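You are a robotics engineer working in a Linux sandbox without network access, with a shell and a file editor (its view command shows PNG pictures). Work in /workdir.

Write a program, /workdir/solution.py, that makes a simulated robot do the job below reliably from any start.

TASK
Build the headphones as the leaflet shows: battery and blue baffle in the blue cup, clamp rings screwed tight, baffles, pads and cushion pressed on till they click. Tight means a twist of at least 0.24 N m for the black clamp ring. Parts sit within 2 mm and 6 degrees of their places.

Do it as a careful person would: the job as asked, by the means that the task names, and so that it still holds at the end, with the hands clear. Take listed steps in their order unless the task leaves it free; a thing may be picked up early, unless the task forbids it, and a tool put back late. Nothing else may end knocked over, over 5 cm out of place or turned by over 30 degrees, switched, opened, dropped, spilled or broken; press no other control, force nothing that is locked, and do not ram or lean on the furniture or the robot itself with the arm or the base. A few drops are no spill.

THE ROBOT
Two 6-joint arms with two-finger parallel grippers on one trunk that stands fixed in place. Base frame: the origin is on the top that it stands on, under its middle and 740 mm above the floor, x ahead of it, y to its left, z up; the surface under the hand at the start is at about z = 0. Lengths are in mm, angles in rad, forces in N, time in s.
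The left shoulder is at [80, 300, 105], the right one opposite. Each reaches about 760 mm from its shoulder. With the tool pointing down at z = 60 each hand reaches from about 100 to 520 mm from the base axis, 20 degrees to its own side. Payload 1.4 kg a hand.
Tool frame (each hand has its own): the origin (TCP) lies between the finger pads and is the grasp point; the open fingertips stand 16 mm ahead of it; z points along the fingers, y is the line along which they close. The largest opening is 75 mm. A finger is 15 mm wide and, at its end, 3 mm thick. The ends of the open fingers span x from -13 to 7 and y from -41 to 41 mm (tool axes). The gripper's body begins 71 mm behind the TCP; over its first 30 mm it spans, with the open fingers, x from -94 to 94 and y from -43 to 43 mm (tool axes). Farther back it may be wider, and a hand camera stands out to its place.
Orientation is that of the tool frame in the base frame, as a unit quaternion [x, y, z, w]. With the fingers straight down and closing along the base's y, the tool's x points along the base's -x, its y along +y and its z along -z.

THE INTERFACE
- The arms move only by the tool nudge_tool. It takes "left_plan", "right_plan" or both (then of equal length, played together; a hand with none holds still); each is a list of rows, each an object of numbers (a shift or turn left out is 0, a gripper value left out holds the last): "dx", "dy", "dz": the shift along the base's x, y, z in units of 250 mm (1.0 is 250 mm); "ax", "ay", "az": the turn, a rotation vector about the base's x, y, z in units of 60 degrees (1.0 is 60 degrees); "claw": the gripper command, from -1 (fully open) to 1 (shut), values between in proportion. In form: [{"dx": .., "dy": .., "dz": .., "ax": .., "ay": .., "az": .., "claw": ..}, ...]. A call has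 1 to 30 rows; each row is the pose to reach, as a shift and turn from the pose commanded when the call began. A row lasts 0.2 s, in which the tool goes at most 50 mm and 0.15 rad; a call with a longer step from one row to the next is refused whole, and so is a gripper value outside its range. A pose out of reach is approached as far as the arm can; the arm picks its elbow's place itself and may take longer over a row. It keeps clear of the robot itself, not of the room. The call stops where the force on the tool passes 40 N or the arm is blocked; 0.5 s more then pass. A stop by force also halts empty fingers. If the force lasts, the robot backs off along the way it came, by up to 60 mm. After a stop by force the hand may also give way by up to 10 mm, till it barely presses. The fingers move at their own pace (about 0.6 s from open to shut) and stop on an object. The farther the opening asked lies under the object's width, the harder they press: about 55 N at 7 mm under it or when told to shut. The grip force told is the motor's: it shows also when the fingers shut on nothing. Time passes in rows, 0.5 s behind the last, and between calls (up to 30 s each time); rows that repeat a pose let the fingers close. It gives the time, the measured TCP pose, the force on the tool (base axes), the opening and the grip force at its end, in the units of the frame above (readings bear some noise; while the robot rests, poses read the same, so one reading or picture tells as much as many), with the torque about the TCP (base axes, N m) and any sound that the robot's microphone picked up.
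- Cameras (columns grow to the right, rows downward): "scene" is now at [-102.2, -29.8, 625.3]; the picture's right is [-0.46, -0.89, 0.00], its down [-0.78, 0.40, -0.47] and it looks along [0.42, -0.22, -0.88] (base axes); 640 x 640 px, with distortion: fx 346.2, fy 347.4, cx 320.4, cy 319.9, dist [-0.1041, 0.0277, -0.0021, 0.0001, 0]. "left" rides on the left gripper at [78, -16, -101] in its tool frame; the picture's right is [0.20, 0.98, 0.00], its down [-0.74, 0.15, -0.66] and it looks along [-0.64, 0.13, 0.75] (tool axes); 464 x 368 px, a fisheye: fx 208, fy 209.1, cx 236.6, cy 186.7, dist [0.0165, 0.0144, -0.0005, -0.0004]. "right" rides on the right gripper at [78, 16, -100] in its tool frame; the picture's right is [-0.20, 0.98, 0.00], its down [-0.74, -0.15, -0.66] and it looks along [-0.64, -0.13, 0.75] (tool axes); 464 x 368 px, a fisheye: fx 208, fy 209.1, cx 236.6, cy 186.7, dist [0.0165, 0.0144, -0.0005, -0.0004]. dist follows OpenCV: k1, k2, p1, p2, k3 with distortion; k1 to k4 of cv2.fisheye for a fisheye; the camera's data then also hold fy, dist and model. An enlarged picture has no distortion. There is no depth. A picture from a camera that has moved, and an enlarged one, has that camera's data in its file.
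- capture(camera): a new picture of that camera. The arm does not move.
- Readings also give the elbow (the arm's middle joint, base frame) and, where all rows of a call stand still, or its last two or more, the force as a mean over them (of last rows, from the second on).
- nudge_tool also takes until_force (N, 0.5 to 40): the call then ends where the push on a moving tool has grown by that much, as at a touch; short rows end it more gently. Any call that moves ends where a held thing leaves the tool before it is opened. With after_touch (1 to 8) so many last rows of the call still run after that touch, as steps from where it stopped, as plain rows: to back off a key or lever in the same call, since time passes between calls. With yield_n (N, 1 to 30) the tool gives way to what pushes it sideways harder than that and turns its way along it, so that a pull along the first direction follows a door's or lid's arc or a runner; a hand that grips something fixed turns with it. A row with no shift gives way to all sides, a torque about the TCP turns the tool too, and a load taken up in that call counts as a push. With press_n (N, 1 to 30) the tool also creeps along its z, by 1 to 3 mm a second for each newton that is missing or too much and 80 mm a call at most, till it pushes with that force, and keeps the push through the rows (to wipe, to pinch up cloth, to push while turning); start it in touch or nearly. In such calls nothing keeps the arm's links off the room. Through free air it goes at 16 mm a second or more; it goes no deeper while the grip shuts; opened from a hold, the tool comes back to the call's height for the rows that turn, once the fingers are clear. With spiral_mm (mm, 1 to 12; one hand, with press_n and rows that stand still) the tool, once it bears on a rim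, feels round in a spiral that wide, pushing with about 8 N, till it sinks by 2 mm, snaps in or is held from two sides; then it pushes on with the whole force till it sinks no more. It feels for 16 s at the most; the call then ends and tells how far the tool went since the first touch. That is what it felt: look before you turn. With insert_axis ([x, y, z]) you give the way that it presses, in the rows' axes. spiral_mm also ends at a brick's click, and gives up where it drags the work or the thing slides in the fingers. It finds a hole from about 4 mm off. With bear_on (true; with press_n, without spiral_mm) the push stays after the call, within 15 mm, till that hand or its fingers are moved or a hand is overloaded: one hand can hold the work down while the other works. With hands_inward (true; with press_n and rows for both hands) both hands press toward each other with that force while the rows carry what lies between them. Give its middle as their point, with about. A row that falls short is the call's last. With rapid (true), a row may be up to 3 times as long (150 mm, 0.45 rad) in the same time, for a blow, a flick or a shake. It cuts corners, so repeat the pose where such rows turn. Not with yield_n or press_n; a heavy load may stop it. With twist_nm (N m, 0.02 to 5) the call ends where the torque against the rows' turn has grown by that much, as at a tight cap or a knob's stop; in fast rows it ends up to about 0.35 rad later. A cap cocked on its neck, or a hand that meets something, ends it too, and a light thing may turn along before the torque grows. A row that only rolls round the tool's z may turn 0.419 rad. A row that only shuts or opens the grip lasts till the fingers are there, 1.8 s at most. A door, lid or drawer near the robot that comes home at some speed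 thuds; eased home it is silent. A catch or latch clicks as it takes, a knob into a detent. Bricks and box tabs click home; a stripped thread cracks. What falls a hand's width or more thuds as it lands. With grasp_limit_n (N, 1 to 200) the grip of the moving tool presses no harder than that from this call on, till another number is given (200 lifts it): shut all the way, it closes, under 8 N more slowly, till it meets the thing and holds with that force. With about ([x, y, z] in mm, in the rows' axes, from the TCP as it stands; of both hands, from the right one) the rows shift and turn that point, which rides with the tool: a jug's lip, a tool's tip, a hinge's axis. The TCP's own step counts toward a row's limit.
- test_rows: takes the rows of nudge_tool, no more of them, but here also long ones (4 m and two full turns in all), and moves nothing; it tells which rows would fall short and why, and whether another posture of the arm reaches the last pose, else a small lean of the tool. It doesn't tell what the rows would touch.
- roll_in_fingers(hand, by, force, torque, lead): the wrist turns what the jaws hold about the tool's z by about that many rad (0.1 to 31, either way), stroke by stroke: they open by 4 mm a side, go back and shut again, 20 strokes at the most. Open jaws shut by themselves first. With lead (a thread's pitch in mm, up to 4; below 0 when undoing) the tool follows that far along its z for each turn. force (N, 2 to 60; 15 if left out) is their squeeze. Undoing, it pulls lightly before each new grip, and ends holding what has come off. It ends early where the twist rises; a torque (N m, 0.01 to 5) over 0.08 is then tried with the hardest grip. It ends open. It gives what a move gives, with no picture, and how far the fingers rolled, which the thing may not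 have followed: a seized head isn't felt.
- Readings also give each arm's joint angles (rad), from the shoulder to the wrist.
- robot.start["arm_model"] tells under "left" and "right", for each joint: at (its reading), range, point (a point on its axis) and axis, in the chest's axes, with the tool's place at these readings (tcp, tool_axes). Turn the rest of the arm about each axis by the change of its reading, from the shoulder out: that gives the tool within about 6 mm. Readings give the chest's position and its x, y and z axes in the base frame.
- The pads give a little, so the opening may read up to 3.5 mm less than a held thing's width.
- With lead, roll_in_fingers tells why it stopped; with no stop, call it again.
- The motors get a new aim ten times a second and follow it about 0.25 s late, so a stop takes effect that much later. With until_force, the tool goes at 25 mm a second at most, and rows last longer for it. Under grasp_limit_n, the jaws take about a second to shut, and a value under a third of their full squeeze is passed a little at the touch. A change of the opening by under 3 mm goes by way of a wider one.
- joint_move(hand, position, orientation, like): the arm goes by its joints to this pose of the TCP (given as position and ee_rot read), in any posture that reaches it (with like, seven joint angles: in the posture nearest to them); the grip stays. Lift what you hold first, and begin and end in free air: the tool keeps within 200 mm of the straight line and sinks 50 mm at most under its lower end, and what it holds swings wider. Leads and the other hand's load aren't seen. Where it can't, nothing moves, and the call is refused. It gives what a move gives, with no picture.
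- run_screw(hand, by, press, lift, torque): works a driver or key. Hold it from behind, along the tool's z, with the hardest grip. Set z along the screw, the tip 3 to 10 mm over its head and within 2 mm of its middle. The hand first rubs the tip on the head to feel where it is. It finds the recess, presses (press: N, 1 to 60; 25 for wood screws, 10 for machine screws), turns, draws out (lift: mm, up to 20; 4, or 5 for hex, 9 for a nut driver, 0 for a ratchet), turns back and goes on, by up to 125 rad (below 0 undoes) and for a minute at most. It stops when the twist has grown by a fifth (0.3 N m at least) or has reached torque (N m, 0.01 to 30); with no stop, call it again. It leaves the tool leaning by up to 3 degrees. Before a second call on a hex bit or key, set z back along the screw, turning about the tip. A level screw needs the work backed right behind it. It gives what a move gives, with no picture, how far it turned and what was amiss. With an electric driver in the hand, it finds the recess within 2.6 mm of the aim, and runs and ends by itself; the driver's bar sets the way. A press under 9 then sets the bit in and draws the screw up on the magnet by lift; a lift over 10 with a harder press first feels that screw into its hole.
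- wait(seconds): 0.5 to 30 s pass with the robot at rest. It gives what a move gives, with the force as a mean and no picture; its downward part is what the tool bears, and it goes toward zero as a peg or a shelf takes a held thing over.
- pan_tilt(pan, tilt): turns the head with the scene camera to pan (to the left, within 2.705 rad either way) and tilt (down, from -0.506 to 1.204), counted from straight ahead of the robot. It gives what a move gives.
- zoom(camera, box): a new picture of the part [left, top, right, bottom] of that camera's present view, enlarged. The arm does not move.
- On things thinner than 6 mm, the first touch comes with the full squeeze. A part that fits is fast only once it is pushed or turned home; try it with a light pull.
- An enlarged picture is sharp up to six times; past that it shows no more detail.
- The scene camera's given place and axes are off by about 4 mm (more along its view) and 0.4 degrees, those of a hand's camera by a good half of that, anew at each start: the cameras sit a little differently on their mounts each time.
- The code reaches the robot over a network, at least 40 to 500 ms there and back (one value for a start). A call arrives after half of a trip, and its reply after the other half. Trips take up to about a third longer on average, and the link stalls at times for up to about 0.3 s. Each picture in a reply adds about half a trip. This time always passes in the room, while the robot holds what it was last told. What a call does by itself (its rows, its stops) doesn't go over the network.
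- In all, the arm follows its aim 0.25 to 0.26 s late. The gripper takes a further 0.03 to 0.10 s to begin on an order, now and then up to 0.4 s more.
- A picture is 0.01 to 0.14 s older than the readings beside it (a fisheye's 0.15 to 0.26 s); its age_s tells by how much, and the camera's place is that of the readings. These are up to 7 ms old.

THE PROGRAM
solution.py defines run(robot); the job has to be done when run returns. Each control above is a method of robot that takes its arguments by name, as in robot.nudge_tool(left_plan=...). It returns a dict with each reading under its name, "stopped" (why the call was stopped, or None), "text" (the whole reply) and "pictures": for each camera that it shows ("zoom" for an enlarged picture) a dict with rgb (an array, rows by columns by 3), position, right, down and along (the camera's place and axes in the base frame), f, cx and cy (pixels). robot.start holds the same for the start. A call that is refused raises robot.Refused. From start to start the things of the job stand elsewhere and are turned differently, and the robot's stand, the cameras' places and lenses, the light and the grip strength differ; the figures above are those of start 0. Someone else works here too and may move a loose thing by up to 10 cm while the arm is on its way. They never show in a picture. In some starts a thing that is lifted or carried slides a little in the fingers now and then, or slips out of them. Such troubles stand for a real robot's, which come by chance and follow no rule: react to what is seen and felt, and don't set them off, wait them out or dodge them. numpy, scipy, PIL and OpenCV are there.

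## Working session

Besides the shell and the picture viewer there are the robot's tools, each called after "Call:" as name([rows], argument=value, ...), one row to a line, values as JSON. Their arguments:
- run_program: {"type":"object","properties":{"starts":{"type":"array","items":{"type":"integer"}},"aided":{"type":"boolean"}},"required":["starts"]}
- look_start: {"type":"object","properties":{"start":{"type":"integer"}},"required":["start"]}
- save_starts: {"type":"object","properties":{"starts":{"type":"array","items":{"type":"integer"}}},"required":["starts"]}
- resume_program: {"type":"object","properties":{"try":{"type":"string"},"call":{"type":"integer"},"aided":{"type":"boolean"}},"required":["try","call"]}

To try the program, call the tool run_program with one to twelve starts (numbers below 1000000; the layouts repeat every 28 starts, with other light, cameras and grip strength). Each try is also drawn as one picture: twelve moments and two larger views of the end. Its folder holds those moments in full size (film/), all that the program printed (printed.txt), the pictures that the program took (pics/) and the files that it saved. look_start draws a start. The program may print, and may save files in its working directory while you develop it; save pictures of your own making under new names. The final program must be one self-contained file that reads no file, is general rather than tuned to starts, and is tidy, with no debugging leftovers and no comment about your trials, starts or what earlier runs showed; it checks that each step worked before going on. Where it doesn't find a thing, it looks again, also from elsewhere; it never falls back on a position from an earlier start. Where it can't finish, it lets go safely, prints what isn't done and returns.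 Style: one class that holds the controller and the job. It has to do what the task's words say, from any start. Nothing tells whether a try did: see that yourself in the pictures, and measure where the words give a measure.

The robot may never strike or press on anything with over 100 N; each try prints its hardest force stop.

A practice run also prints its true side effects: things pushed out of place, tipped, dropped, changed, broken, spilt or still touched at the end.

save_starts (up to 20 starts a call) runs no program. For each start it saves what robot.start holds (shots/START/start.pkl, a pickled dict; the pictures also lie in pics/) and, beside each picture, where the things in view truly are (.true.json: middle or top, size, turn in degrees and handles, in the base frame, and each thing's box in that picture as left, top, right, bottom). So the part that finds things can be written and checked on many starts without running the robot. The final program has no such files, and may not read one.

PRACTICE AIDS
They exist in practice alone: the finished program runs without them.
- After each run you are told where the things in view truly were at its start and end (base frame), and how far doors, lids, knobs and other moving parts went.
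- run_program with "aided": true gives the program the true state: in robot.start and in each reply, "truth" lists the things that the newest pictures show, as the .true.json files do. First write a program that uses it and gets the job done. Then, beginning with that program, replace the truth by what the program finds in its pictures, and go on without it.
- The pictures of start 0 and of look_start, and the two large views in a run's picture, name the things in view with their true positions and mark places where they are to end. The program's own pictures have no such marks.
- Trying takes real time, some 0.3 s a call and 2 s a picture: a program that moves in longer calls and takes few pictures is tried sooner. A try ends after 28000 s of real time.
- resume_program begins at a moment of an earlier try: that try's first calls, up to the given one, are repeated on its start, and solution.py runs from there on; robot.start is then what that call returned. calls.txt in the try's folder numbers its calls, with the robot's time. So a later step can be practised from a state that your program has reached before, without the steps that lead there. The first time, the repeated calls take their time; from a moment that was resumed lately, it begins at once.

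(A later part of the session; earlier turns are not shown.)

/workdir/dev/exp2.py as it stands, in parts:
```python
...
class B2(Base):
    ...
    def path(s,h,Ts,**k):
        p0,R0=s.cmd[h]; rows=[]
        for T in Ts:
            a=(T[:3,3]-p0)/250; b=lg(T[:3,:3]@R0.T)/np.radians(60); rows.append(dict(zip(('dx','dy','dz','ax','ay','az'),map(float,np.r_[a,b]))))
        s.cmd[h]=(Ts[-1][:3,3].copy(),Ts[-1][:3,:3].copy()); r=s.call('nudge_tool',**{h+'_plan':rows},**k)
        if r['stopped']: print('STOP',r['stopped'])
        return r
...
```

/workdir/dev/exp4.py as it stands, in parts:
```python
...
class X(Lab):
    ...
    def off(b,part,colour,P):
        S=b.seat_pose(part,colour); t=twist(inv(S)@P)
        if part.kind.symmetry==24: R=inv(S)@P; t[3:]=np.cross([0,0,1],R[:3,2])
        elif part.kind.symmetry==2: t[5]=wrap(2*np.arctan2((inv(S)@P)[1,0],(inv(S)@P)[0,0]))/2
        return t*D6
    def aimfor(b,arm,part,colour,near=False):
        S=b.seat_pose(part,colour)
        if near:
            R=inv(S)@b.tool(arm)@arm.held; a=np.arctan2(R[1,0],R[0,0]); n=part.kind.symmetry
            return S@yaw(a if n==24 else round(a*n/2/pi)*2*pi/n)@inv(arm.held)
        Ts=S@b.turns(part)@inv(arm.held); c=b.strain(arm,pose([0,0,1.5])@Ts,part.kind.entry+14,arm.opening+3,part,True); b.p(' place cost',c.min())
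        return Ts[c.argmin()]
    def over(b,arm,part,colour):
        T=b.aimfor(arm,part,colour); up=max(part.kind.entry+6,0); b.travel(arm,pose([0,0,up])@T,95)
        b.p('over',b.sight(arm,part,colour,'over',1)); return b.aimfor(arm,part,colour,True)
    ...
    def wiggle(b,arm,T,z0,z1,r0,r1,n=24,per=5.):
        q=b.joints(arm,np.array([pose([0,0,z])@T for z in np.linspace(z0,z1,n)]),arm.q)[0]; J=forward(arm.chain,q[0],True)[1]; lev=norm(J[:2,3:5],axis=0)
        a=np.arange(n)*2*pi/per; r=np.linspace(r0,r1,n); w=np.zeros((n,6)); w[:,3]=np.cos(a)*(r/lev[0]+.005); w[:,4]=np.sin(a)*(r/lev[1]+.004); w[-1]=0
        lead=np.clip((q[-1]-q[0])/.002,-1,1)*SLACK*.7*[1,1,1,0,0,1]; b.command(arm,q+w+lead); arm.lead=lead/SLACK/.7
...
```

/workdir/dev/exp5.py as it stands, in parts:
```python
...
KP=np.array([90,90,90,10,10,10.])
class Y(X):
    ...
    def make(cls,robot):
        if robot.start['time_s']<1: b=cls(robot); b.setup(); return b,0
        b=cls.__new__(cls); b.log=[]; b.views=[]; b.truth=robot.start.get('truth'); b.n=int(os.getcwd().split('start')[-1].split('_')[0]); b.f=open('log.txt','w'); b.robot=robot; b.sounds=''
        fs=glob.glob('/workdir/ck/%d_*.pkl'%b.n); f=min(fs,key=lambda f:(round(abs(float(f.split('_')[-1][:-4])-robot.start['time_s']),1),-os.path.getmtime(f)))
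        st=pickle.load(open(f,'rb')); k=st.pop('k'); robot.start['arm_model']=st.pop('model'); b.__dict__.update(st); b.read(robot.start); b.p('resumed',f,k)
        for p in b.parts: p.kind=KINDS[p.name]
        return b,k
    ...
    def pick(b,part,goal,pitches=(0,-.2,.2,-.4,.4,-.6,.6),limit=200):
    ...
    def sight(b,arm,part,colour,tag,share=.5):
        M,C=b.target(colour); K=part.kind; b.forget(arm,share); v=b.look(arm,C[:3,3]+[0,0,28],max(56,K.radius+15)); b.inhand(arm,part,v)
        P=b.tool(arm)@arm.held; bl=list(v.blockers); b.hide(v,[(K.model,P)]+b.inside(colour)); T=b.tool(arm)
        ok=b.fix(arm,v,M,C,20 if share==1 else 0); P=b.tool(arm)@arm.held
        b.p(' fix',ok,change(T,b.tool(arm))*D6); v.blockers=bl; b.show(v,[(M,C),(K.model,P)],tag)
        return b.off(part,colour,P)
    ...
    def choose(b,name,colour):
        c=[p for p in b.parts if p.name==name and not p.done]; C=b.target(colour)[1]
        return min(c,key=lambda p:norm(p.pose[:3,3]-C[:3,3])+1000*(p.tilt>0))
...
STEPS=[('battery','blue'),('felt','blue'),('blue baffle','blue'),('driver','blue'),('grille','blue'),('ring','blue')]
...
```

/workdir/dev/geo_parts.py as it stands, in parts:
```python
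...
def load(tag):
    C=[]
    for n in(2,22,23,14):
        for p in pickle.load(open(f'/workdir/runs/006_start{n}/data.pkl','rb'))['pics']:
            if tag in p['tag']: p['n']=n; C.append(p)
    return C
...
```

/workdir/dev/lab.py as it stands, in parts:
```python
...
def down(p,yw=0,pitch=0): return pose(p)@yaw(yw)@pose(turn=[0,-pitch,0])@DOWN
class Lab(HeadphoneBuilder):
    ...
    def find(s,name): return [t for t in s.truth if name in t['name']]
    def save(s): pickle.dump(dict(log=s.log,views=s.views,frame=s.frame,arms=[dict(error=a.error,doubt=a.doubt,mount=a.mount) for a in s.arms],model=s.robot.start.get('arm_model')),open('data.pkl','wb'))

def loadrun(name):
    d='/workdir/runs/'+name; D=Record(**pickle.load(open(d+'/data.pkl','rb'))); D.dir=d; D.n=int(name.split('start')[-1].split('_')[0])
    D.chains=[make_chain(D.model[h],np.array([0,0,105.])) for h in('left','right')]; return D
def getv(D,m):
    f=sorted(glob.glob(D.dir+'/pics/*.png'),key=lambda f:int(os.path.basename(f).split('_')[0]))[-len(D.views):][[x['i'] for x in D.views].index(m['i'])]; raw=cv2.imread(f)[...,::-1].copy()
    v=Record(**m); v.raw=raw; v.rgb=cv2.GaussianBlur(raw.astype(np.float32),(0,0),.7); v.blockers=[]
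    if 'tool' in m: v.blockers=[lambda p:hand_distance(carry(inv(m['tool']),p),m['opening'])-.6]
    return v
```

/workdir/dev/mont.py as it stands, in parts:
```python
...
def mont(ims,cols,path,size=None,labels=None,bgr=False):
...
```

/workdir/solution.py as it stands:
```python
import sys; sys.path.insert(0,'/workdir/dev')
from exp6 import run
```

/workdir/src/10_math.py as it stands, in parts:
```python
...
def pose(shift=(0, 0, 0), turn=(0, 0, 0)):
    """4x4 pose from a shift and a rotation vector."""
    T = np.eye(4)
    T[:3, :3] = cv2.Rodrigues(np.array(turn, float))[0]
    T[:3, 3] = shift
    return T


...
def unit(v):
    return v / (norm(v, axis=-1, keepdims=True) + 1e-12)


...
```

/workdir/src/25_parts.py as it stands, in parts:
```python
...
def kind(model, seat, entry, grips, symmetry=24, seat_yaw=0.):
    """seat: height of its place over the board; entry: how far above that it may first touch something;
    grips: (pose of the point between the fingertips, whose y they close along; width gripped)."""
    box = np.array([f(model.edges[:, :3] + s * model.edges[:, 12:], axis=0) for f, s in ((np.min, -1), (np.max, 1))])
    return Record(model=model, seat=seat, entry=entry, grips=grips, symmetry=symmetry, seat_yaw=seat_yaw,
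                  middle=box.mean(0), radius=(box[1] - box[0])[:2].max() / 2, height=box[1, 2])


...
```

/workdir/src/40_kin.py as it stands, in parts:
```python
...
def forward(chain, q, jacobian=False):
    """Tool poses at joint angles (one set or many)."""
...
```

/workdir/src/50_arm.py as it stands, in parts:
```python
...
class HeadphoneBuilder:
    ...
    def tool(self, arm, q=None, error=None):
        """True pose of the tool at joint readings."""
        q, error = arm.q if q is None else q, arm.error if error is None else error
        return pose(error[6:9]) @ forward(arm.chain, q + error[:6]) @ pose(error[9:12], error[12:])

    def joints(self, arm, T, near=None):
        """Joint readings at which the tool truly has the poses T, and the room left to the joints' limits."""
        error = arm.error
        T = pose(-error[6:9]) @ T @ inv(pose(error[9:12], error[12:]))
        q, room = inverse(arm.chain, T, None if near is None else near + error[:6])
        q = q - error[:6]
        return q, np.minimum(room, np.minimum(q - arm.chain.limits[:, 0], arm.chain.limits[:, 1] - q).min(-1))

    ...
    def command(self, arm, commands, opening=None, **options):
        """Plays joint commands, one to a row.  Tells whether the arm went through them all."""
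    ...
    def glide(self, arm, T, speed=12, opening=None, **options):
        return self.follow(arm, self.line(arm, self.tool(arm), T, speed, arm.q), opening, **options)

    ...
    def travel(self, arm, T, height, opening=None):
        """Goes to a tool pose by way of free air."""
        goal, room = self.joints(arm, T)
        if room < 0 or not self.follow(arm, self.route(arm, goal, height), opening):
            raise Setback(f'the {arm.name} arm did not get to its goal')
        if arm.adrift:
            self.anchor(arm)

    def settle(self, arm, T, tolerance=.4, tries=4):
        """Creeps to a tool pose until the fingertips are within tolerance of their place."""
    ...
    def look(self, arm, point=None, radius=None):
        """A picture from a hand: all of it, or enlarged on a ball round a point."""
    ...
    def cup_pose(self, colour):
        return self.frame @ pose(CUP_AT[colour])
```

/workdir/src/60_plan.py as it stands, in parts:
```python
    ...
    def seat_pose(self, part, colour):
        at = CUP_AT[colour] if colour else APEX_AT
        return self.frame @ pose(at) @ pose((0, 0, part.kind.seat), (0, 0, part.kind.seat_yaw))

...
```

```bash
cd /workdir; tail -3 runs/012_start20/log.txt; python3 -c "
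import numpy as np; np.set_printoptions(precision=1,suppress=True,linewidth=200)
R=np.load('runs/012_start20/R.npy'); n=len(R)//2
for a,b in zip(R[:n],R[n:]): print('%5.0f'%a[3],a[9:12],a[12:15],a[15:],'|%5.0f'%b[1],b[6:9],b[12:15],b[15:])"
```

```text
[10 17] cal True [-0.52  0.84  0.16 -0.11 -1.07 -0.93 -0.83  3.32  4.37 -0.31 -1.09  0.08 -0.03 -0.05 -0.  ]
    2 [ 0.2  0.1 -0. ] [-0.   0.1  0. ] [-0.  -0.1 -0. ] |    3 [0.2 0.5 5.9] [-1.1  0.7 -1.5] [ 0.4  0.1 -0. ]
    4 [ 0.3 -0.   0. ] [-0.1  0.1  0. ] [ 0.1 -0.1 -0.1] |    6 [2.8 0.7 6.2] [-1.5  0.5 -1.6] [ 1.1  0.3 -0. ]
    6 [5.3 3.  5. ] [-0.5  1.1 -0.2] [ 0.1 -0.4  0.3] |    9 [3.  0.9 6.3] [-2.   0.7 -1.6] [1.3 0.5 0. ]
    8 [4.6 3.  5. ] [-0.5  1.1 -0.1] [ 0.1 -0.4  0.1] |   12 [ 3.3  0.8 15.2] [-3.   1.7 -3.6] [1.4 0.4 0.2]
   10 [3.7 2.8 5. ] [-0.1  1.4 -0.1] [-0.3 -0.7  0.1] |   15 [ 4.   0.6 19.7] [-3.5  1.8 -4.6] [1.2 0.6 0.3]
   12 [7.1 4.8 8.1] [-1.   1.6  0. ] [ 0.3 -0.4  0.1] |   18 [ 7.7  7.2 21.4] [-5.7  3.2 -6.7] [1.5 0.3 0. ]
   14 [7.  4.7 8.1] [-0.4  1.9  0.2] [-0.3 -0.7 -0.1] |   21 [ 7.8  8.7 23.6] [-6.   3.3 -7.7] [1.7 0.4 0.3]
   16 [17.3 11.5 15.1] [-2.   3.8  0.7] [ 0.6 -0.2 -0.1] |   24 [ 7.7  8.6 25.1] [-5.9  3.2 -8.1] [1.6 0.4 0.3]
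   14 [14.5 13.4 15.2] [-1.7  3.2  0.6] [ 0.8  0.  -0.1] |   21 [ 7.4 11.1 24.6] [-6.1  3.7 -8.7] [1.7 0.1 0.4]
   12 [15.4 11.9 14. ] [-1.3  3.6  0.6] [ 0.4 -0.3 -0.1] |   18 [ 6.1 13.2 21.9] [-5.3  3.3 -8.9] [1.1 0.2 0.1]
   10 [15.5 11.9 15. ] [-1.4  3.6  0.6] [ 0.5 -0.4 -0.1] |   15 [ 5.6 13.9 16.6] [-5.1  3.4 -7.8] [ 1.  -0.1  0.1]
    8 [13.2  8.8  8. ] [-1.2  3.   0.5] [ 0.5 -0.1 -0. ] |   12 [ 5.1 13.7 16.7] [-5.   3.1 -7.8] [ 0.7 -0.1  0.2]
    6 [12.6  8.7  8.1] [-1.2  2.8  0.3] [0.5 0.1 0.2] |    9 [ 4.3 13.8 15.3] [-4.7  3.  -7.5] [ 0.6 -0.2  0. ]
    4 [12.8  8.7 10.1] [-1.3  2.8  0.3] [0.6 0.  0.2] |    6 [ 4.2 13.1  6.7] [-3.2  1.4 -5.6] [ 0.4 -0.5 -0. ]
    2 [12.5  8.5  7.1] [-1.5  2.4  0.4] [0.8 0.4 0.2] |    3 [ 3.5 12.6  6. ] [-2.8  1.4 -5.3] [ 0.  -0.5 -0.1]
    0 [9.8 8.3 7.2] [-1.1  1.7  0.4] [0.6 0.7 0.1] |    0 [ 2.2 10.   6.2] [-1.4  0.3 -4.8] [-0.3 -0.7  0. ]
   -2 [-1.   1.5  1.1] [ 0.1 -0.4 -0.1] [0.5 0.1 0.1] |   -3 [2.4 9.9 2.4] [-1.4  0.2 -3.8] [-0.1 -0.8 -0.3]
   -4 [-1.1  1.5  1.1] [ 0.1 -0.4 -0.2] [0.5 0.1 0.2] |   -6 [0.5 3.5 2.8] [-0.2 -0.2 -1.9] [-0.4 -0.8 -0.1]
   -6 [-1.1  1.5  1.1] [ 0.1 -0.4 -0.2] [0.5 0.1 0.2] |   -9 [-1.5  3.8 -6.5] [ 0.9 -0.4  0.2] [-0.6 -0.7 -0.1]
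   -8 [-6.7 -0.  -2. ] [ 1.2 -1.3 -0.5] [ 0.2 -0.   0.3] |  -12 [-3.9 -2.6 -8. ] [ 2.7 -1.2  2.5] [-0.6 -0.5 -0.1]
  -10 [-6.9 -0.1 -2. ] [ 1.2 -1.5 -0.4] [0.2 0.2 0.2] |  -15 [ -5.1  -3.4 -13.4] [ 3.1 -1.1  4.1] [-0.5 -0.6 -0.2]
  -12 [-11.9  -7.4  -6.9] [ 1.1 -3.2 -0.5] [0.3 0.3 0. ] |  -18 [ -5.9 -10.3 -12.4] [ 4.4 -1.9  5.9] [-0.6 -0.5 -0.3]
  -14 [-11.9  -7.2  -7. ] [ 1.2 -3.  -0.7] [ 0.3 -0.1  0.2] |  -21 [ -7.8  -9.6 -15.8] [ 4.6 -1.1  6.6] [-0.8 -0.8 -0.4]
  -16 [-19.1  -9.1 -11. ] [ 2.  -4.2 -1. ] [ 0.1  0.3 -0.1] |  -24 [ -9.2 -14.4 -15.8] [ 5.8 -1.7  8.1] [-1.  -0.5 -0.1]
  -14 [-19.   -9.2 -10.9] [ 1.9 -4.2 -1. ] [ 0.2  0.3 -0.1] |  -21 [ -9.1 -14.6 -16. ] [ 5.9 -1.7  8.2] [-0.9 -0.6 -0.1]
  -12 [-15.4 -10.4 -10.9] [ 1.6 -3.2 -0.9] [-0.1 -0.2 -0.1] |  -18 [ -6.5 -13.7 -20.4] [ 4.7 -1.8  9.1] [-0.1 -0.   0. ]
  -10 [-15.4  -9.7 -10.8] [ 1.5 -3.3 -0.8] [-0.1 -0.1 -0.2] |  -15 [ -6.6 -14.8 -18. ] [ 5.5 -2.7  8.7] [-0.3  0.1  0.1]
   -8 [-15.7  -9.7 -10.8] [ 0.9 -1.5 -2.4] [-0.3 -0.7  0. ] |  -12 [ -5.5 -13.6 -16.1] [ 4.3 -1.9  8. ] [0.2 0.3 0.3]
   -6 [-13.3  -9.4 -10.9] [ 0.2 -1.3 -2.2] [-0.1 -0.3 -0. ] |   -9 [ -4.9 -14.9  -7.6] [ 3.1 -1.   6.6] [ 0.4  0.4 -0. ]
   -4 [-10.3  -9.2  -6.9] [-0.2 -0.8 -1.9] [-0.2 -0.4 -0.2] |   -6 [ -4.8 -13.2  -6.4] [ 2.6 -0.5  5.8] [0.5 0.4 0.2]
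   -2 [-10.2  -9.2  -6.9] [-0.2 -0.8 -1.8] [-0.1 -0.4 -0.2] |   -3 [ -3.5 -10.3  -6.6] [ 2.6 -1.1  4.8] [0.6 0.8 0.2]
    0 [-7.  -1.8 -2.1] [-0.2  0.2 -2. ] [ 0.3 -0.3  0. ] |    0 [-4.7 -6.1 -1. ] [1.8 0.4 2.2] [0.7 0.5 0.3]
    2 [-3.2 -0.5 -1.9] [-0.8  0.4 -1.5] [ 0.5 -0.1 -0.3] |    3 [-2.6 -7.1  3.8] [1.  0.6 1.4] [1.1 0.6 0.2]
    4 [-1.  -2.2  1. ] [-0.8  1.2 -1.5] [ 0.1 -0.4 -0.1] |    6 [-0.6  2.4  4.5] [-0.9  1.9 -1.6] [1.1 0.6 0.1]
    6 [-1.1 -2.1  1. ] [-0.7  1.2 -1.4] [-0.  -0.4 -0.2] |    9 [-0.2  3.6  8.7] [-1.5  2.6 -2.9] [1.4 0.3 0.3]
```

```bash
cd /workdir
cat > dev/exp6.py <<'E'
from exp5 import *
class Z(Y):
    def drive(b,arm,Ts,Fs,lead=True):
        q=b.joints(arm,np.array(Ts),arm.q)[0]; J=forward(arm.chain,q,True)[1][:,:3]/1000; g=np.einsum('nij,ni->nj',J,np.array(Fs,float))/KP
        C=[];last=arm.q
        for x,y in zip(q,g): arm.lead=np.clip(arm.lead+(x-last)/.0008,-1,1); C.append(x+y+arm.lead*SLACK*.7); last=x
        b.command(arm,np.array(C))
    def hook(b,arm,S,H,u,r,d,al,sgn,f,e):
        ax=np.cross([0,0,1],u)
        def at(off,z,a): c=S[:3,3]; return pose(c+u*off*sgn+[0,0,z+r*np.sin(a)],ax*a)@pose(-c)@S@inv(H)
        b.glide(arm,at(-d,e+2,al),4)
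        n=int(e+3)//1; Ts=[at(-d,z,al) for z in np.linspace(e+2,-.5,n)]; Fs=[[0,0,0]]*n
        for k in range(1,7): Ts.append(at(-d+d*k/6,-.5,al)); Fs.append(u*sgn*f*k/6)
        Ts+= [Ts[-1]]; Fs+=[Fs[-1]]
        for k in range(1,6): Ts.append(at(0,-1,al*(1-k/5))); Fs.append(u*sgn*f*(1-k/10)+[0,0,-k*.6])
        for k in range(1,4): Ts.append(at(0,-1,0)); Fs.append(u*sgn*f*.5*(1-k/3)+[0,0,-3])
        b.drive(arm,Ts,Fs)
def run(robot):
    b,k0=Z.make(robot); rng=np.random.default_rng(0)
    try:
        name,colour=STEPS[k0]; part=b.choose(name,colour); arm,o=b.pick(part,b.seat_pose(part,colour)); T=b.over(arm,part,colour); e=3
        for mode in ['plain']*8+['wig']*8+['hook']*10:
            T=b.aimfor(arm,part,colour,True); b.glide(arm,pose([0,0,e+3])@T,4); s0=b.sight(arm,part,colour,'pre'); T=b.aimfor(arm,part,colour,True)
            a=rng.uniform(0,7); off=np.array([np.cos(a),np.sin(a),0])*(rng.uniform(0,1.5) if mode=='plain' else 1.5); T=pose(off)@T
            if mode=='plain': b.settle(arm,pose([0,0,e+2])@T,.5,1); b.glide(arm,pose([0,0,-3])@T,1.5)
            if mode=='wig': b.wiggle(arm,T,e+1,-3,1,4,30)
            if mode=='hook': u=unit(b.tool(arm)[:3,0]*[1,1,0]); b.hook(arm,T@arm.held,arm.held,u,20,2.5,.07,1,4,e)
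            s1=b.off(part,colour,b.tool(arm)@arm.held); s2=b.sight(arm,part,colour,mode); b.p('RES',mode,off[:2],s1[:3],s2[:5],b.readings[arm.name+'_force'],[(t['centre'],t['tilt']) for t in b.find('driver') if t['centre'][2]>30])
    except Exception: b.p(traceback.format_exc())
    finally: b.save()
E
```

```text
(no output)
```

Call:
resume_program(try="010_start20", call=83, aided=true)

```text
start 20: the program ran to its end; ended at 308 s after 130 calls; force stops 0; side effects: hp baffle0 is still touched; hp driver0 is still touched; picture: runs/013_start20/film.png
truly, at the start (base frame, mm): pouch battery middle [228.0, 115.0, 17.0], turned -86.0 degrees; radio module middle [111.0, -11.0, 5.0], turned 155.0 degrees; felt disc middle [232.0, 191.0, 16.0], turned -90.0 degrees; gold driver middle [144.0, 96.0, 8.0], turned 135.0 degrees; steel grille middle [308.0, 253.0, 19.0], turned -90.0 degrees; felt disc middle [360.0, -450.0, 11.0], turned 141.0 degrees; steel grille middle [308.0, -323.0, 19.0], turned -90.0 degrees; blue baffle middle [318.0, 153.0, 18.0], turned -90.0 degrees; black clamp ring middle [248.0, 342.0, 20.0], turned -85.0 degrees; brown ear pad middle [434.0, 155.0, 27.0], turned -90.0 degrees; red baffle middle [318.0, -223.0, 18.0], turned -90.0 degrees; black clamp ring middle [388.0, -367.0, 20.0], turned -115.0 degrees; brown ear pad middle [425.0, -239.0, 27.0], turned 0.0 degrees; headband cushion middle [472.0, -372.0, 28.0], turned 118.0 degrees; headphone frame middle [358.0, -35.0, 28.0], turned -90.0 degrees; grey work board middle [350.0, -35.0, 16.0], turned -90.0 degrees
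truly, at the end (base frame, mm): radio module middle [111.0, -11.0, 5.0], turned 155.0 degrees; felt disc middle [286.0, 34.0, 28.0], turned -90.0 degrees; gold driver middle [285.0, 34.0, 45.0], turned 152.0 degrees; steel grille middle [308.0, 253.0, 19.0], turned -90.0 degrees; felt disc middle [360.0, -450.0, 11.0], turned 141.0 degrees; gold driver middle [159.0, -394.0, 8.0], turned -68.0 degrees; steel grille middle [308.0, -323.0, 19.0], turned -90.0 degrees; blue baffle middle [286.0, 33.0, 40.0], turned -105.0 degrees; black clamp ring middle [248.0, 342.0, 20.0], turned -85.0 degrees; brown ear pad middle [434.0, 155.0, 27.0], turned -90.0 degrees; red baffle middle [318.0, -223.0, 18.0], turned -90.0 degrees; black clamp ring middle [388.0, -367.0, 20.0], turned -115.0 degrees; brown ear pad middle [425.0, -239.0, 27.0], turned 0.0 degrees; headband cushion middle [472.0, -372.0, 28.0], turned 118.0 degrees; headphone frame middle [356.0, -33.0, 28.0], turned -90.0 degrees; grey work board middle [350.0, -35.0, 16.0], turned -90.0 degrees
```

```bash
cd /workdir && ls runs | tail -2; grep -v " fix\| held\|place cost" runs/013*/log.txt | cut -c1-200
```

```text
012_start20
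013_start20
[0 105] resumed /workdir/ck/20_105.8.pkl 3
[2 108] see driver left 1.95 0.73 pitch 0.00 [ 0.58 -2.21 -0.53 -0.14  0.16  0.  ]
[5 113]  at [ 0.8  -0.06  0.53  0.02  0.13 -0.01]  grip 38.2 56.5
[9 118] over [-2.17 -0.57 15.18 -0.35  0.03  0.  ]
[14 122] RES plain [-0.1  -0.39] [-0.07 -0.01  0.63] [ 0.11 -0.07  0.09 -0.2  -0.01] [2.5, -4.7, 3.3] [([286.0, 32.0, 46.0], 1)]
[19 128] RES plain [0.02 0.01] [-0.86  0.99 -0.07] [-0.9   0.92  0.57  0.09  0.18] [1.9, -2.5, 4.3] [([285.0, 33.0, 46.0], 1)]
[24 133] RES plain [ 1.14 -0.76] [ 0.89 -0.71 -1.37] [ 0.76 -0.26 -0.37 -0.04  0.03] [1.0, -1.8, 3.0] [([287.0, 32.0, 45.0], 1)]
[29 138] RES plain [-0.49 -0.98] [-0.86 -0.24  0.03] [-1.17  0.31  0.32  0.18  0.15] [2.8, -3.2, 3.7] [([285.0, 32.0, 46.0], 1)]
[34 142] RES plain [-1.1  -0.86] [-2.17  0.91  0.27] [-1.57  1.26  0.08  0.06  0.24] [0.9, -1.6, 3.2] [([284.0, 33.0, 46.0], 1)]
[39 148] RES plain [ 0. -0.] [-0.64  0.1  -0.43] [-1.01  0.47  0.36 -0.21  0.35] [0.0, -2.1, 4.6] [([285.0, 33.0, 46.0], 1)]
[43 152] RES plain [ 0.05 -0.01] [0.06 0.69 0.06] [-0.56  0.07  0.18 -0.13  0.21] [3.2, -5.3, 3.7] [([286.0, 32.0, 46.0], 1)]
[48 157] RES plain [ 0.1  -0.24] [0.58 0.17 0.75] [ 1.1   1.3   0.56  2.54 -1.06] [2.5, -2.9, 6.0] [([287.0, 33.0, 46.0], 3)]
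[52 166] RES wig [ 1.46 -0.36] [-1.05  1.83 -0.66] [-0.72  1.93 -0.09  0.4   0.41] [2.3, -3.3, 3.9] [([285.0, 34.0, 46.0], 0)]
[56 174] RES wig [-1.2  -0.91] [-1.4   1.01  0.11] [-1.01  1.89  0.21  0.41 -0.16] [1.9, -2.0, 4.6] [([285.0, 34.0, 46.0], 1)]
[60 183] RES wig [-0.75  1.3 ] [-1.56  1.68 -0.24] [-1.17  1.34 -0.13 -0.21 -0.17] [0.4, 1.4, 3.7] [([284.0, 34.0, 46.0], 1)]
[64 191] RES wig [-1.48  0.27] [-1.19  1.15 -0.04] [-0.77  1.98  0.07  0.55 -0.3 ] [3.8, -4.3, 5.3] [([285.0, 34.0, 46.0], 1)]
[68 200] RES wig [1.47 0.3 ] [ 1.59  0.61 -0.67] [ 1.54  0.7  -0.32  0.2  -0.26] [1.8, -2.8, 5.5] [([287.0, 33.0, 46.0], 1)]
[72 208] RES wig [0.97 1.15] [ 0.16  2.13 -0.49] [ 0.51  1.96 -0.21  0.32 -0.22] [3.1, -2.3, 4.5] [([286.0, 35.0, 46.0], 1)]
[76 217] RES wig [-0.03 -1.5 ] [ 0.68 -0.16 -0.6 ] [ 0.34 -0.06 -0.41  0.21 -0.4 ] [2.5, -1.5, 4.4] [([286.0, 33.0, 46.0], 1)]
[80 225] RES wig [-0.27 -1.48] [-0.09 -0.6  -1.11] [ 0.45  0.17 -0.44  0.53 -0.09] [1.4, -3.0, 5.0] [([286.0, 33.0, 46.0], 1)]
[85 234] RES hook [-0.59 -1.38] [-3.17  1.82 -0.57] [-1.65  1.57  0.11  0.99  0.6 ] [-2.6, 2.9, 2.4] [([284.0, 35.0, 46.0], 1)]
[90 242] RES hook [-1.35  0.66] [-2.83  0.3  -0.44] [-1.63  1.3   0.16 -0.08  0.56] [-2.7, 3.6, 1.0] [([284.0, 35.0, 46.0], 0)]
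[95 250] RES hook [1.15 0.96] [-0.74  1.17 -0.31] [-0.92  1.82  0.05  0.33  0.24] [0.5, 0.2, 2.4] [([284.0, 36.0, 46.0], 0)]
[100 258] RES hook [1.25 0.83] [-0.59  1.35 -0.37] [-0.3   1.78 -0.08  0.39  0.42] [-2.8, 4.5, 0.6] [([285.0, 36.0, 46.0], 0)]
[105 266] RES hook [ 0.13 -1.49] [-1.76  0.55 -0.73] [-1.82  1.03 -0.07  0.59  0.6 ] [2.1, -1.6, 4.2] [([283.0, 35.0, 46.0], 1)]
[110 274] RES hook [-0.24 -1.48] [-2.72  0.38 -0.56] [-1.37  1.55 -0.05  0.68  0.51] [3.8, -3.0, 4.9] [([284.0, 36.0, 46.0], 0)]
[115 283] RES hook [ 0.16 -1.49] [-1.51  0.94 -0.58] [-1.49  1.49 -0.03  0.29  0.77] [0.2, -0.5, 3.0] [([284.0, 36.0, 46.0], 0)]
[120 291] RES hook [-1.37  0.61] [-1.95 -0.29 -0.44] [-1.71  0.01  0.1   0.08  0.11] [-2.7, 4.5, 2.9] [([283.0, 34.0, 46.0], 1)]
[125 299] RES hook [0.88 1.22] [-0.76  1.12 -0.59] [0.73 2.36 0.06 0.28 0.05] [-3.4, 4.6, 1.3] [([286.0, 37.0, 46.0], 1)]
[130 308] RES hook [ 0.5  -1.42] [-0.16 -0.49 -0.14] [-0.1  -0.48 -0.09  0.03  0.2 ] [0.7, 0.5, 3.1] [([285.0, 34.0, 45.0], 1)]
```

```bash
cd /workdir && head -16 runs/013*/log.txt | cut -c1-200; python3 - <<'E'
import sys; sys.path.insert(0,'/workdir/dev')
from lab import *
D=loadrun('013_start20')
ims=[getv(D,D.views[k]).raw[::-1,::-1] for k in (0,1,2,4)]
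mont(ims,4,'/tmp/a.png',size=480)
for e in D.log[:14]:
    t=[t for t in e['r'].get('truth',[]) if 'driver' in t['name'] or 'blue baffle' in t['name']]
    print(e['c'],e['r'].get('left_position'),[(x['centre'],x['size'],x['tilt']) for x in t])
E
```

```text
[0 105] resumed /workdir/ck/20_105.8.pkl 3
[2 108] see driver left 1.95 0.73 pitch 0.00 [ 0.58 -2.21 -0.53 -0.14  0.16  0.  ]
[5 113]  at [ 0.8  -0.06  0.53  0.02  0.13 -0.01]  grip 38.2 56.5
[7 114]  held 0.60 [-0.07  0.11 -0.36  0.42  0.59 -0.  ]
[7 114]  place cost 1.222709597496405
[9 118]  held 0.78 [ 0.22  0.06  0.34  0.19 -0.01 -0.  ]
[9 118]  fix True [-0.68 -1.15  0.55 -0.13 -0.07  0.04]
[9 118] over [-2.17 -0.57 15.18 -0.35  0.03  0.  ]
[11 119]  held 0.55 [ 0.31 -0.26 -1.14 -0.82 -1.85  0.  ]
[11 119]  fix True [-0.43 -0.44 -0.12 -0.03 -0.03  0.03]
[14 122]  held 0.55 [-0.5   0.28 -0.58  0.21  0.14  0.  ]
[14 122]  fix True [-0.45 -0.06  0.11  0.02 -0.01 -0.  ]
[14 122] RES plain [-0.1  -0.39] [-0.07 -0.01  0.63] [ 0.11 -0.07  0.09 -0.2  -0.01] [2.5, -4.7, 3.3] [([286.0, 32.0, 46.0], 1)]
[16 124]  held 0.56 [ 0.1  -0.08  0.07 -0.06  0.26 -0.  ]
[16 124]  fix True [ 0.05 -0.15 -0.45  0.   -0.04  0.  ]
[19 128]  held 0.63 [-0.06  0.05 -0.07 -0.03 -0.14 -0.  ]
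nudge_tool [142.1, 93.7, 66.4] [([144.0, 96.0, 8.0], [40.0, 40.0, 16.0], 0), ([287.0, 31.0, 40.0], [80.0, 80.0, 11.0], 0)]
zoom None [([144.0, 96.0, 8.0], [40.0, 40.0, 16.0], 0), ([287.0, 31.0, 40.0], [80.0, 80.0, 11.0], 0)]
nudge_tool [143.8, 91.1, 36.3] [([144.0, 96.0, 8.0], [40.0, 40.0, 16.0], 0), ([287.0, 31.0, 40.0], [80.0, 80.0, 11.0], 0)]
nudge_tool [144.1, 91.0, 25.6] [([144.0, 96.0, 8.0], [40.0, 40.0, 16.0], 0), ([287.0, 31.0, 40.0], [80.0, 80.0, 11.0], 0)]
nudge_tool [143.9, 90.8, 25.5] [([143.0, 96.0, 8.0], [40.0, 40.0, 16.0], 0), ([287.0, 31.0, 40.0], [80.0, 80.0, 11.0], 0)]
nudge_tool [143.8, 90.9, 44.8] [([143.0, 95.0, 27.0], [40.0, 40.0, 16.0], 0), ([287.0, 31.0, 40.0], [80.0, 80.0, 11.0], 0)]
zoom None [([143.0, 95.0, 27.0], [40.0, 40.0, 16.0], 0), ([287.0, 31.0, 40.0], [80.0, 80.0, 11.0], 0)]
nudge_tool [286.1, 27.5, 75.9] [([284.0, 31.0, 58.0], [40.0, 40.0, 16.0], 1), ([287.0, 31.0, 40.0], [80.0, 80.0, 11.0], 0)]
zoom None [([284.0, 31.0, 58.0], [40.0, 40.0, 16.0], 1), ([287.0, 31.0, 40.0], [80.0, 80.0, 11.0], 0)]
nudge_tool [288.3, 28.7, 65.5] [([287.0, 33.0, 48.0], [40.0, 40.0, 16.0], 1), ([287.0, 31.0, 40.0], [80.0, 80.0, 11.0], 0)]
zoom None [([287.0, 33.0, 48.0], [40.0, 40.0, 16.0], 1), ([287.0, 31.0, 40.0], [80.0, 80.0, 11.0], 0)]
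nudge_tool [287.1, 28.6, 63.9] [([286.0, 32.0, 46.0], [40.0, 40.0, 16.0], 1), ([287.0, 31.0, 40.0], [80.0, 80.0, 11.0], 0)]
nudge_tool [287.9, 28.2, 62.9] [([286.0, 32.0, 46.0], [40.0, 40.0, 16.0], 1), ([287.0, 31.0, 40.0], [80.0, 80.0, 11.0], 0)]
zoom None [([286.0, 32.0, 46.0], [40.0, 40.0, 16.0], 1), ([287.0, 31.0, 40.0], [80.0, 80.0, 11.0], 0)]
```

View /tmp/a.png

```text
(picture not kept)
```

```bash
cd /workdir
cat > dev/exp7.py <<'E'
from exp6 import *
class W(Z):
    def orbit(b,arm,C,tag,z=25,r=58,h0=0):
        az=np.arctan2(*(C[:2,3]-arm.chain.base)[::-1]); b.tag=tag
        for yw,pitch,h in ((-1.7,0,62),(-.85,.4,58),(0,-.3,70),(0,.6,55),(.85,0,80),(1.7,.2,60)):
            T=down(C[:3,3]+[0,0,h+h0],az+yw,pitch); T=pose(T[:3,:3]@[-(h-50)*.5-8,0,0])@T
            if b.joints(arm,T)[1]<.05: continue
            b.travel(arm,T,85+h0,75); b.look(arm,C[:3,3]+[0,0,z],r)
        b.tag=''
def run(robot):
    b,k0=W.make(robot)
    try:
        arm=b.arms[0]; b.orbit(arm,b.cup_pose('blue'),'orbit')
        if k0==3:
            for name in ('ring','driver','grille','pad','felt','red baffle','module','cushion'):
                ps=[p for p in b.parts if p.name==name and not p.done and not p.tilt and 200<norm(p.pose[:2,3]-arm.chain.base)<440]
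                if ps: p=ps[0]; b.p(name,p.pose[:3,3]); b.orbit(arm,p.pose,name,p.kind.height/2,p.kind.radius+14,p.kind.height-28)
    except Exception: b.p(traceback.format_exc())
    finally: b.save()
E
sed -i 's/exp6/exp7/' solution.py
```

```text
(no output)
```

Call:
resume_program(try="010_start20", call=83, aided=true)

```text
start 20: the program ran to its end; ended at 213 s after 48 calls; force stops 0; side effects: none; picture: runs/014_start20/film.png
truly, at the start (base frame, mm): pouch battery middle [228.0, 115.0, 17.0], turned -86.0 degrees; radio module middle [111.0, -11.0, 5.0], turned 155.0 degrees; felt disc middle [232.0, 191.0, 16.0], turned -90.0 degrees; gold driver middle [144.0, 96.0, 8.0], turned 135.0 degrees; steel grille middle [308.0, 253.0, 19.0], turned -90.0 degrees; felt disc middle [360.0, -450.0, 11.0], turned 141.0 degrees; steel grille middle [308.0, -323.0, 19.0], turned -90.0 degrees; blue baffle middle [318.0, 153.0, 18.0], turned -90.0 degrees; black clamp ring middle [248.0, 342.0, 20.0], turned -85.0 degrees; brown ear pad middle [434.0, 155.0, 27.0], turned -90.0 degrees; red baffle middle [318.0, -223.0, 18.0], turned -90.0 degrees; black clamp ring middle [388.0, -367.0, 20.0], turned -115.0 degrees; brown ear pad middle [425.0, -239.0, 27.0], turned 0.0 degrees; headband cushion middle [472.0, -372.0, 28.0], turned 118.0 degrees; headphone frame middle [358.0, -35.0, 28.0], turned -90.0 degrees; grey work board middle [350.0, -35.0, 16.0], turned -90.0 degrees
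truly, at the end (base frame, mm): radio module middle [111.0, -11.0, 5.0], turned 155.0 degrees; felt disc middle [287.0, 32.0, 28.0], turned -90.0 degrees; gold driver middle [144.0, 96.0, 8.0], turned 135.0 degrees; steel grille middle [308.0, 253.0, 19.0], turned -90.0 degrees; felt disc middle [360.0, -450.0, 11.0], turned 141.0 degrees; gold driver middle [159.0, -394.0, 8.0], turned -68.0 degrees; steel grille middle [308.0, -323.0, 19.0], turned -90.0 degrees; blue baffle middle [287.0, 31.0, 40.0], turned -105.0 degrees; brown ear pad middle [434.0, 155.0, 27.0], turned -90.0 degrees; red baffle middle [318.0, -223.0, 18.0], turned -90.0 degrees; black clamp ring middle [388.0, -367.0, 20.0], turned -115.0 degrees; brown ear pad middle [425.0, -239.0, 27.0], turned 0.0 degrees; headband cushion middle [472.0, -372.0, 28.0], turned 118.0 degrees; headphone frame middle [358.0, -34.0, 28.0], turned -89.0 degrees; grey work board middle [350.0, -35.0, 16.0], turned -90.0 degrees
```

Call:
resume_program(try="010_start20", call=103, aided=true)

```text
start 20: the program ran to its end; ended at 149 s after 10 calls; force stops 0; side effects: none; picture: runs/015_start20/film.png
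truly, at the start (base frame, mm): pouch battery middle [228.0, 115.0, 17.0], turned -86.0 degrees; radio module middle [111.0, -11.0, 5.0], turned 155.0 degrees; felt disc middle [232.0, 191.0, 16.0], turned -90.0 degrees; gold driver middle [144.0, 96.0, 8.0], turned 135.0 degrees; steel grille middle [308.0, 253.0, 19.0], turned -90.0 degrees; felt disc middle [360.0, -450.0, 11.0], turned 141.0 degrees; steel grille middle [308.0, -323.0, 19.0], turned -90.0 degrees; blue baffle middle [318.0, 153.0, 18.0], turned -90.0 degrees; black clamp ring middle [248.0, 342.0, 20.0], turned -85.0 degrees; brown ear pad middle [434.0, 155.0, 27.0], turned -90.0 degrees; red baffle middle [318.0, -223.0, 18.0], turned -90.0 degrees; black clamp ring middle [388.0, -367.0, 20.0], turned -115.0 degrees; brown ear pad middle [425.0, -239.0, 27.0], turned 0.0 degrees; headband cushion middle [472.0, -372.0, 28.0], turned 118.0 degrees; headphone frame middle [358.0, -35.0, 28.0], turned -90.0 degrees; grey work board middle [350.0, -35.0, 16.0], turned -90.0 degrees
truly, at the end (base frame, mm): radio module middle [111.0, -11.0, 5.0], turned 155.0 degrees; felt disc middle [287.0, 32.0, 28.0], turned -90.0 degrees; gold driver middle [286.0, 32.0, 44.0], turned 135.0 degrees; steel grille middle [308.0, 253.0, 19.0], turned -90.0 degrees; felt disc middle [360.0, -450.0, 11.0], turned 141.0 degrees; gold driver middle [159.0, -394.0, 8.0], turned -68.0 degrees; steel grille middle [308.0, -323.0, 19.0], turned -90.0 degrees; blue baffle middle [287.0, 31.0, 40.0], turned -105.0 degrees; black clamp ring middle [248.0, 342.0, 20.0], turned -85.0 degrees; brown ear pad middle [434.0, 155.0, 27.0], turned -90.0 degrees; red baffle middle [318.0, -223.0, 18.0], turned -90.0 degrees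; black clamp ring middle [388.0, -367.0, 20.0], turned -115.0 degrees; brown ear pad middle [425.0, -239.0, 27.0], turned 0.0 degrees; headband cushion middle [472.0, -372.0, 28.0], turned 118.0 degrees; headphone frame middle [358.0, -34.0, 28.0], turned -89.0 degrees; grey work board middle [350.0, -35.0, 16.0], turned -90.0 degrees
```

```bash
cd /workdir && ls runs | tail -3; cat runs/014*/log.txt runs/015*/log.txt | cut -c1-200
```

```text
013_start20
014_start20
015_start20
[0 105] resumed /workdir/ck/20_105.8.pkl 3
[10 124] driver [144.  96.   0.]
[23 153] grille [308. 253.  16.]
[35 177] pad [434.  155.   12.5]
[46 201] module [111.  -11.    0.5]
[48 213]   ! nudge_tool None {'left hand out of reach, approached as far as the arm can': "row 20 (row 20: the arm would meet the robot's body; short by 4.0 mm and 0.052 rad)"}
[48 213] Traceback (most recent call last):
  File "/workdir/dev/exp7.py", line 17, in run
    if ps: p=ps[0]; b.p(name,p.pose[:3,3]); b.orbit(arm,p.pose,name,p.kind.height/2,p.kind.radius+14,p.kind.height-28)
                                            ~~~~~~~^^^^^^^^^^^^^^^^^^^^^^^^^^^^^^^^^^^^^^^^^^^^^^^^^^^^^^^^^^^^^^^^^^^
  File "/workdir/dev/exp7.py", line 8, in orbit
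    b.travel(arm,T,85+h0,75); b.look(arm,C[:3,3]+[0,0,z],r)
    ~~~~~~~~^^^^^^^^^^^^^^^^
  File "SRC", line 594, in travel
    raise Setback(f'the {arm.name} arm did not get to its goal')
core.Setback: the left arm did not get to its goal

[0 130] resumed /workdir/ck/20_131.4.pkl 4
```

```bash
cd /workdir && cat > /tmp/g.py <<'E'
import sys; sys.path.insert(0,'/workdir/dev')
from lab import *
D=loadrun('014_start20'); E=loadrun('015_start20')
A=[getv(D,m) for m in D.views if m['tag']=='orbit']; B=[getv(E,m) for m in E.views if m['tag']=='orbit']
Dr=[getv(D,m) for m in D.views if m['tag']=='driver']; G=[getv(D,m) for m in D.views if m['tag']=='grille']; P=[getv(D,m) for m in D.views if m['tag']=='pad']
print(len(A),len(B),len(Dr),len(G),len(P))
if __name__=='__main__': mont([v.raw[::-1,::-1] for v in A[1:3]+B[1:3]+Dr[2:4]+G[2:3]+P[2:3]],4,'/tmp/a.png',size=480)
E
python3 /tmp/g.py
```

```text
5 5 6 6 5
```

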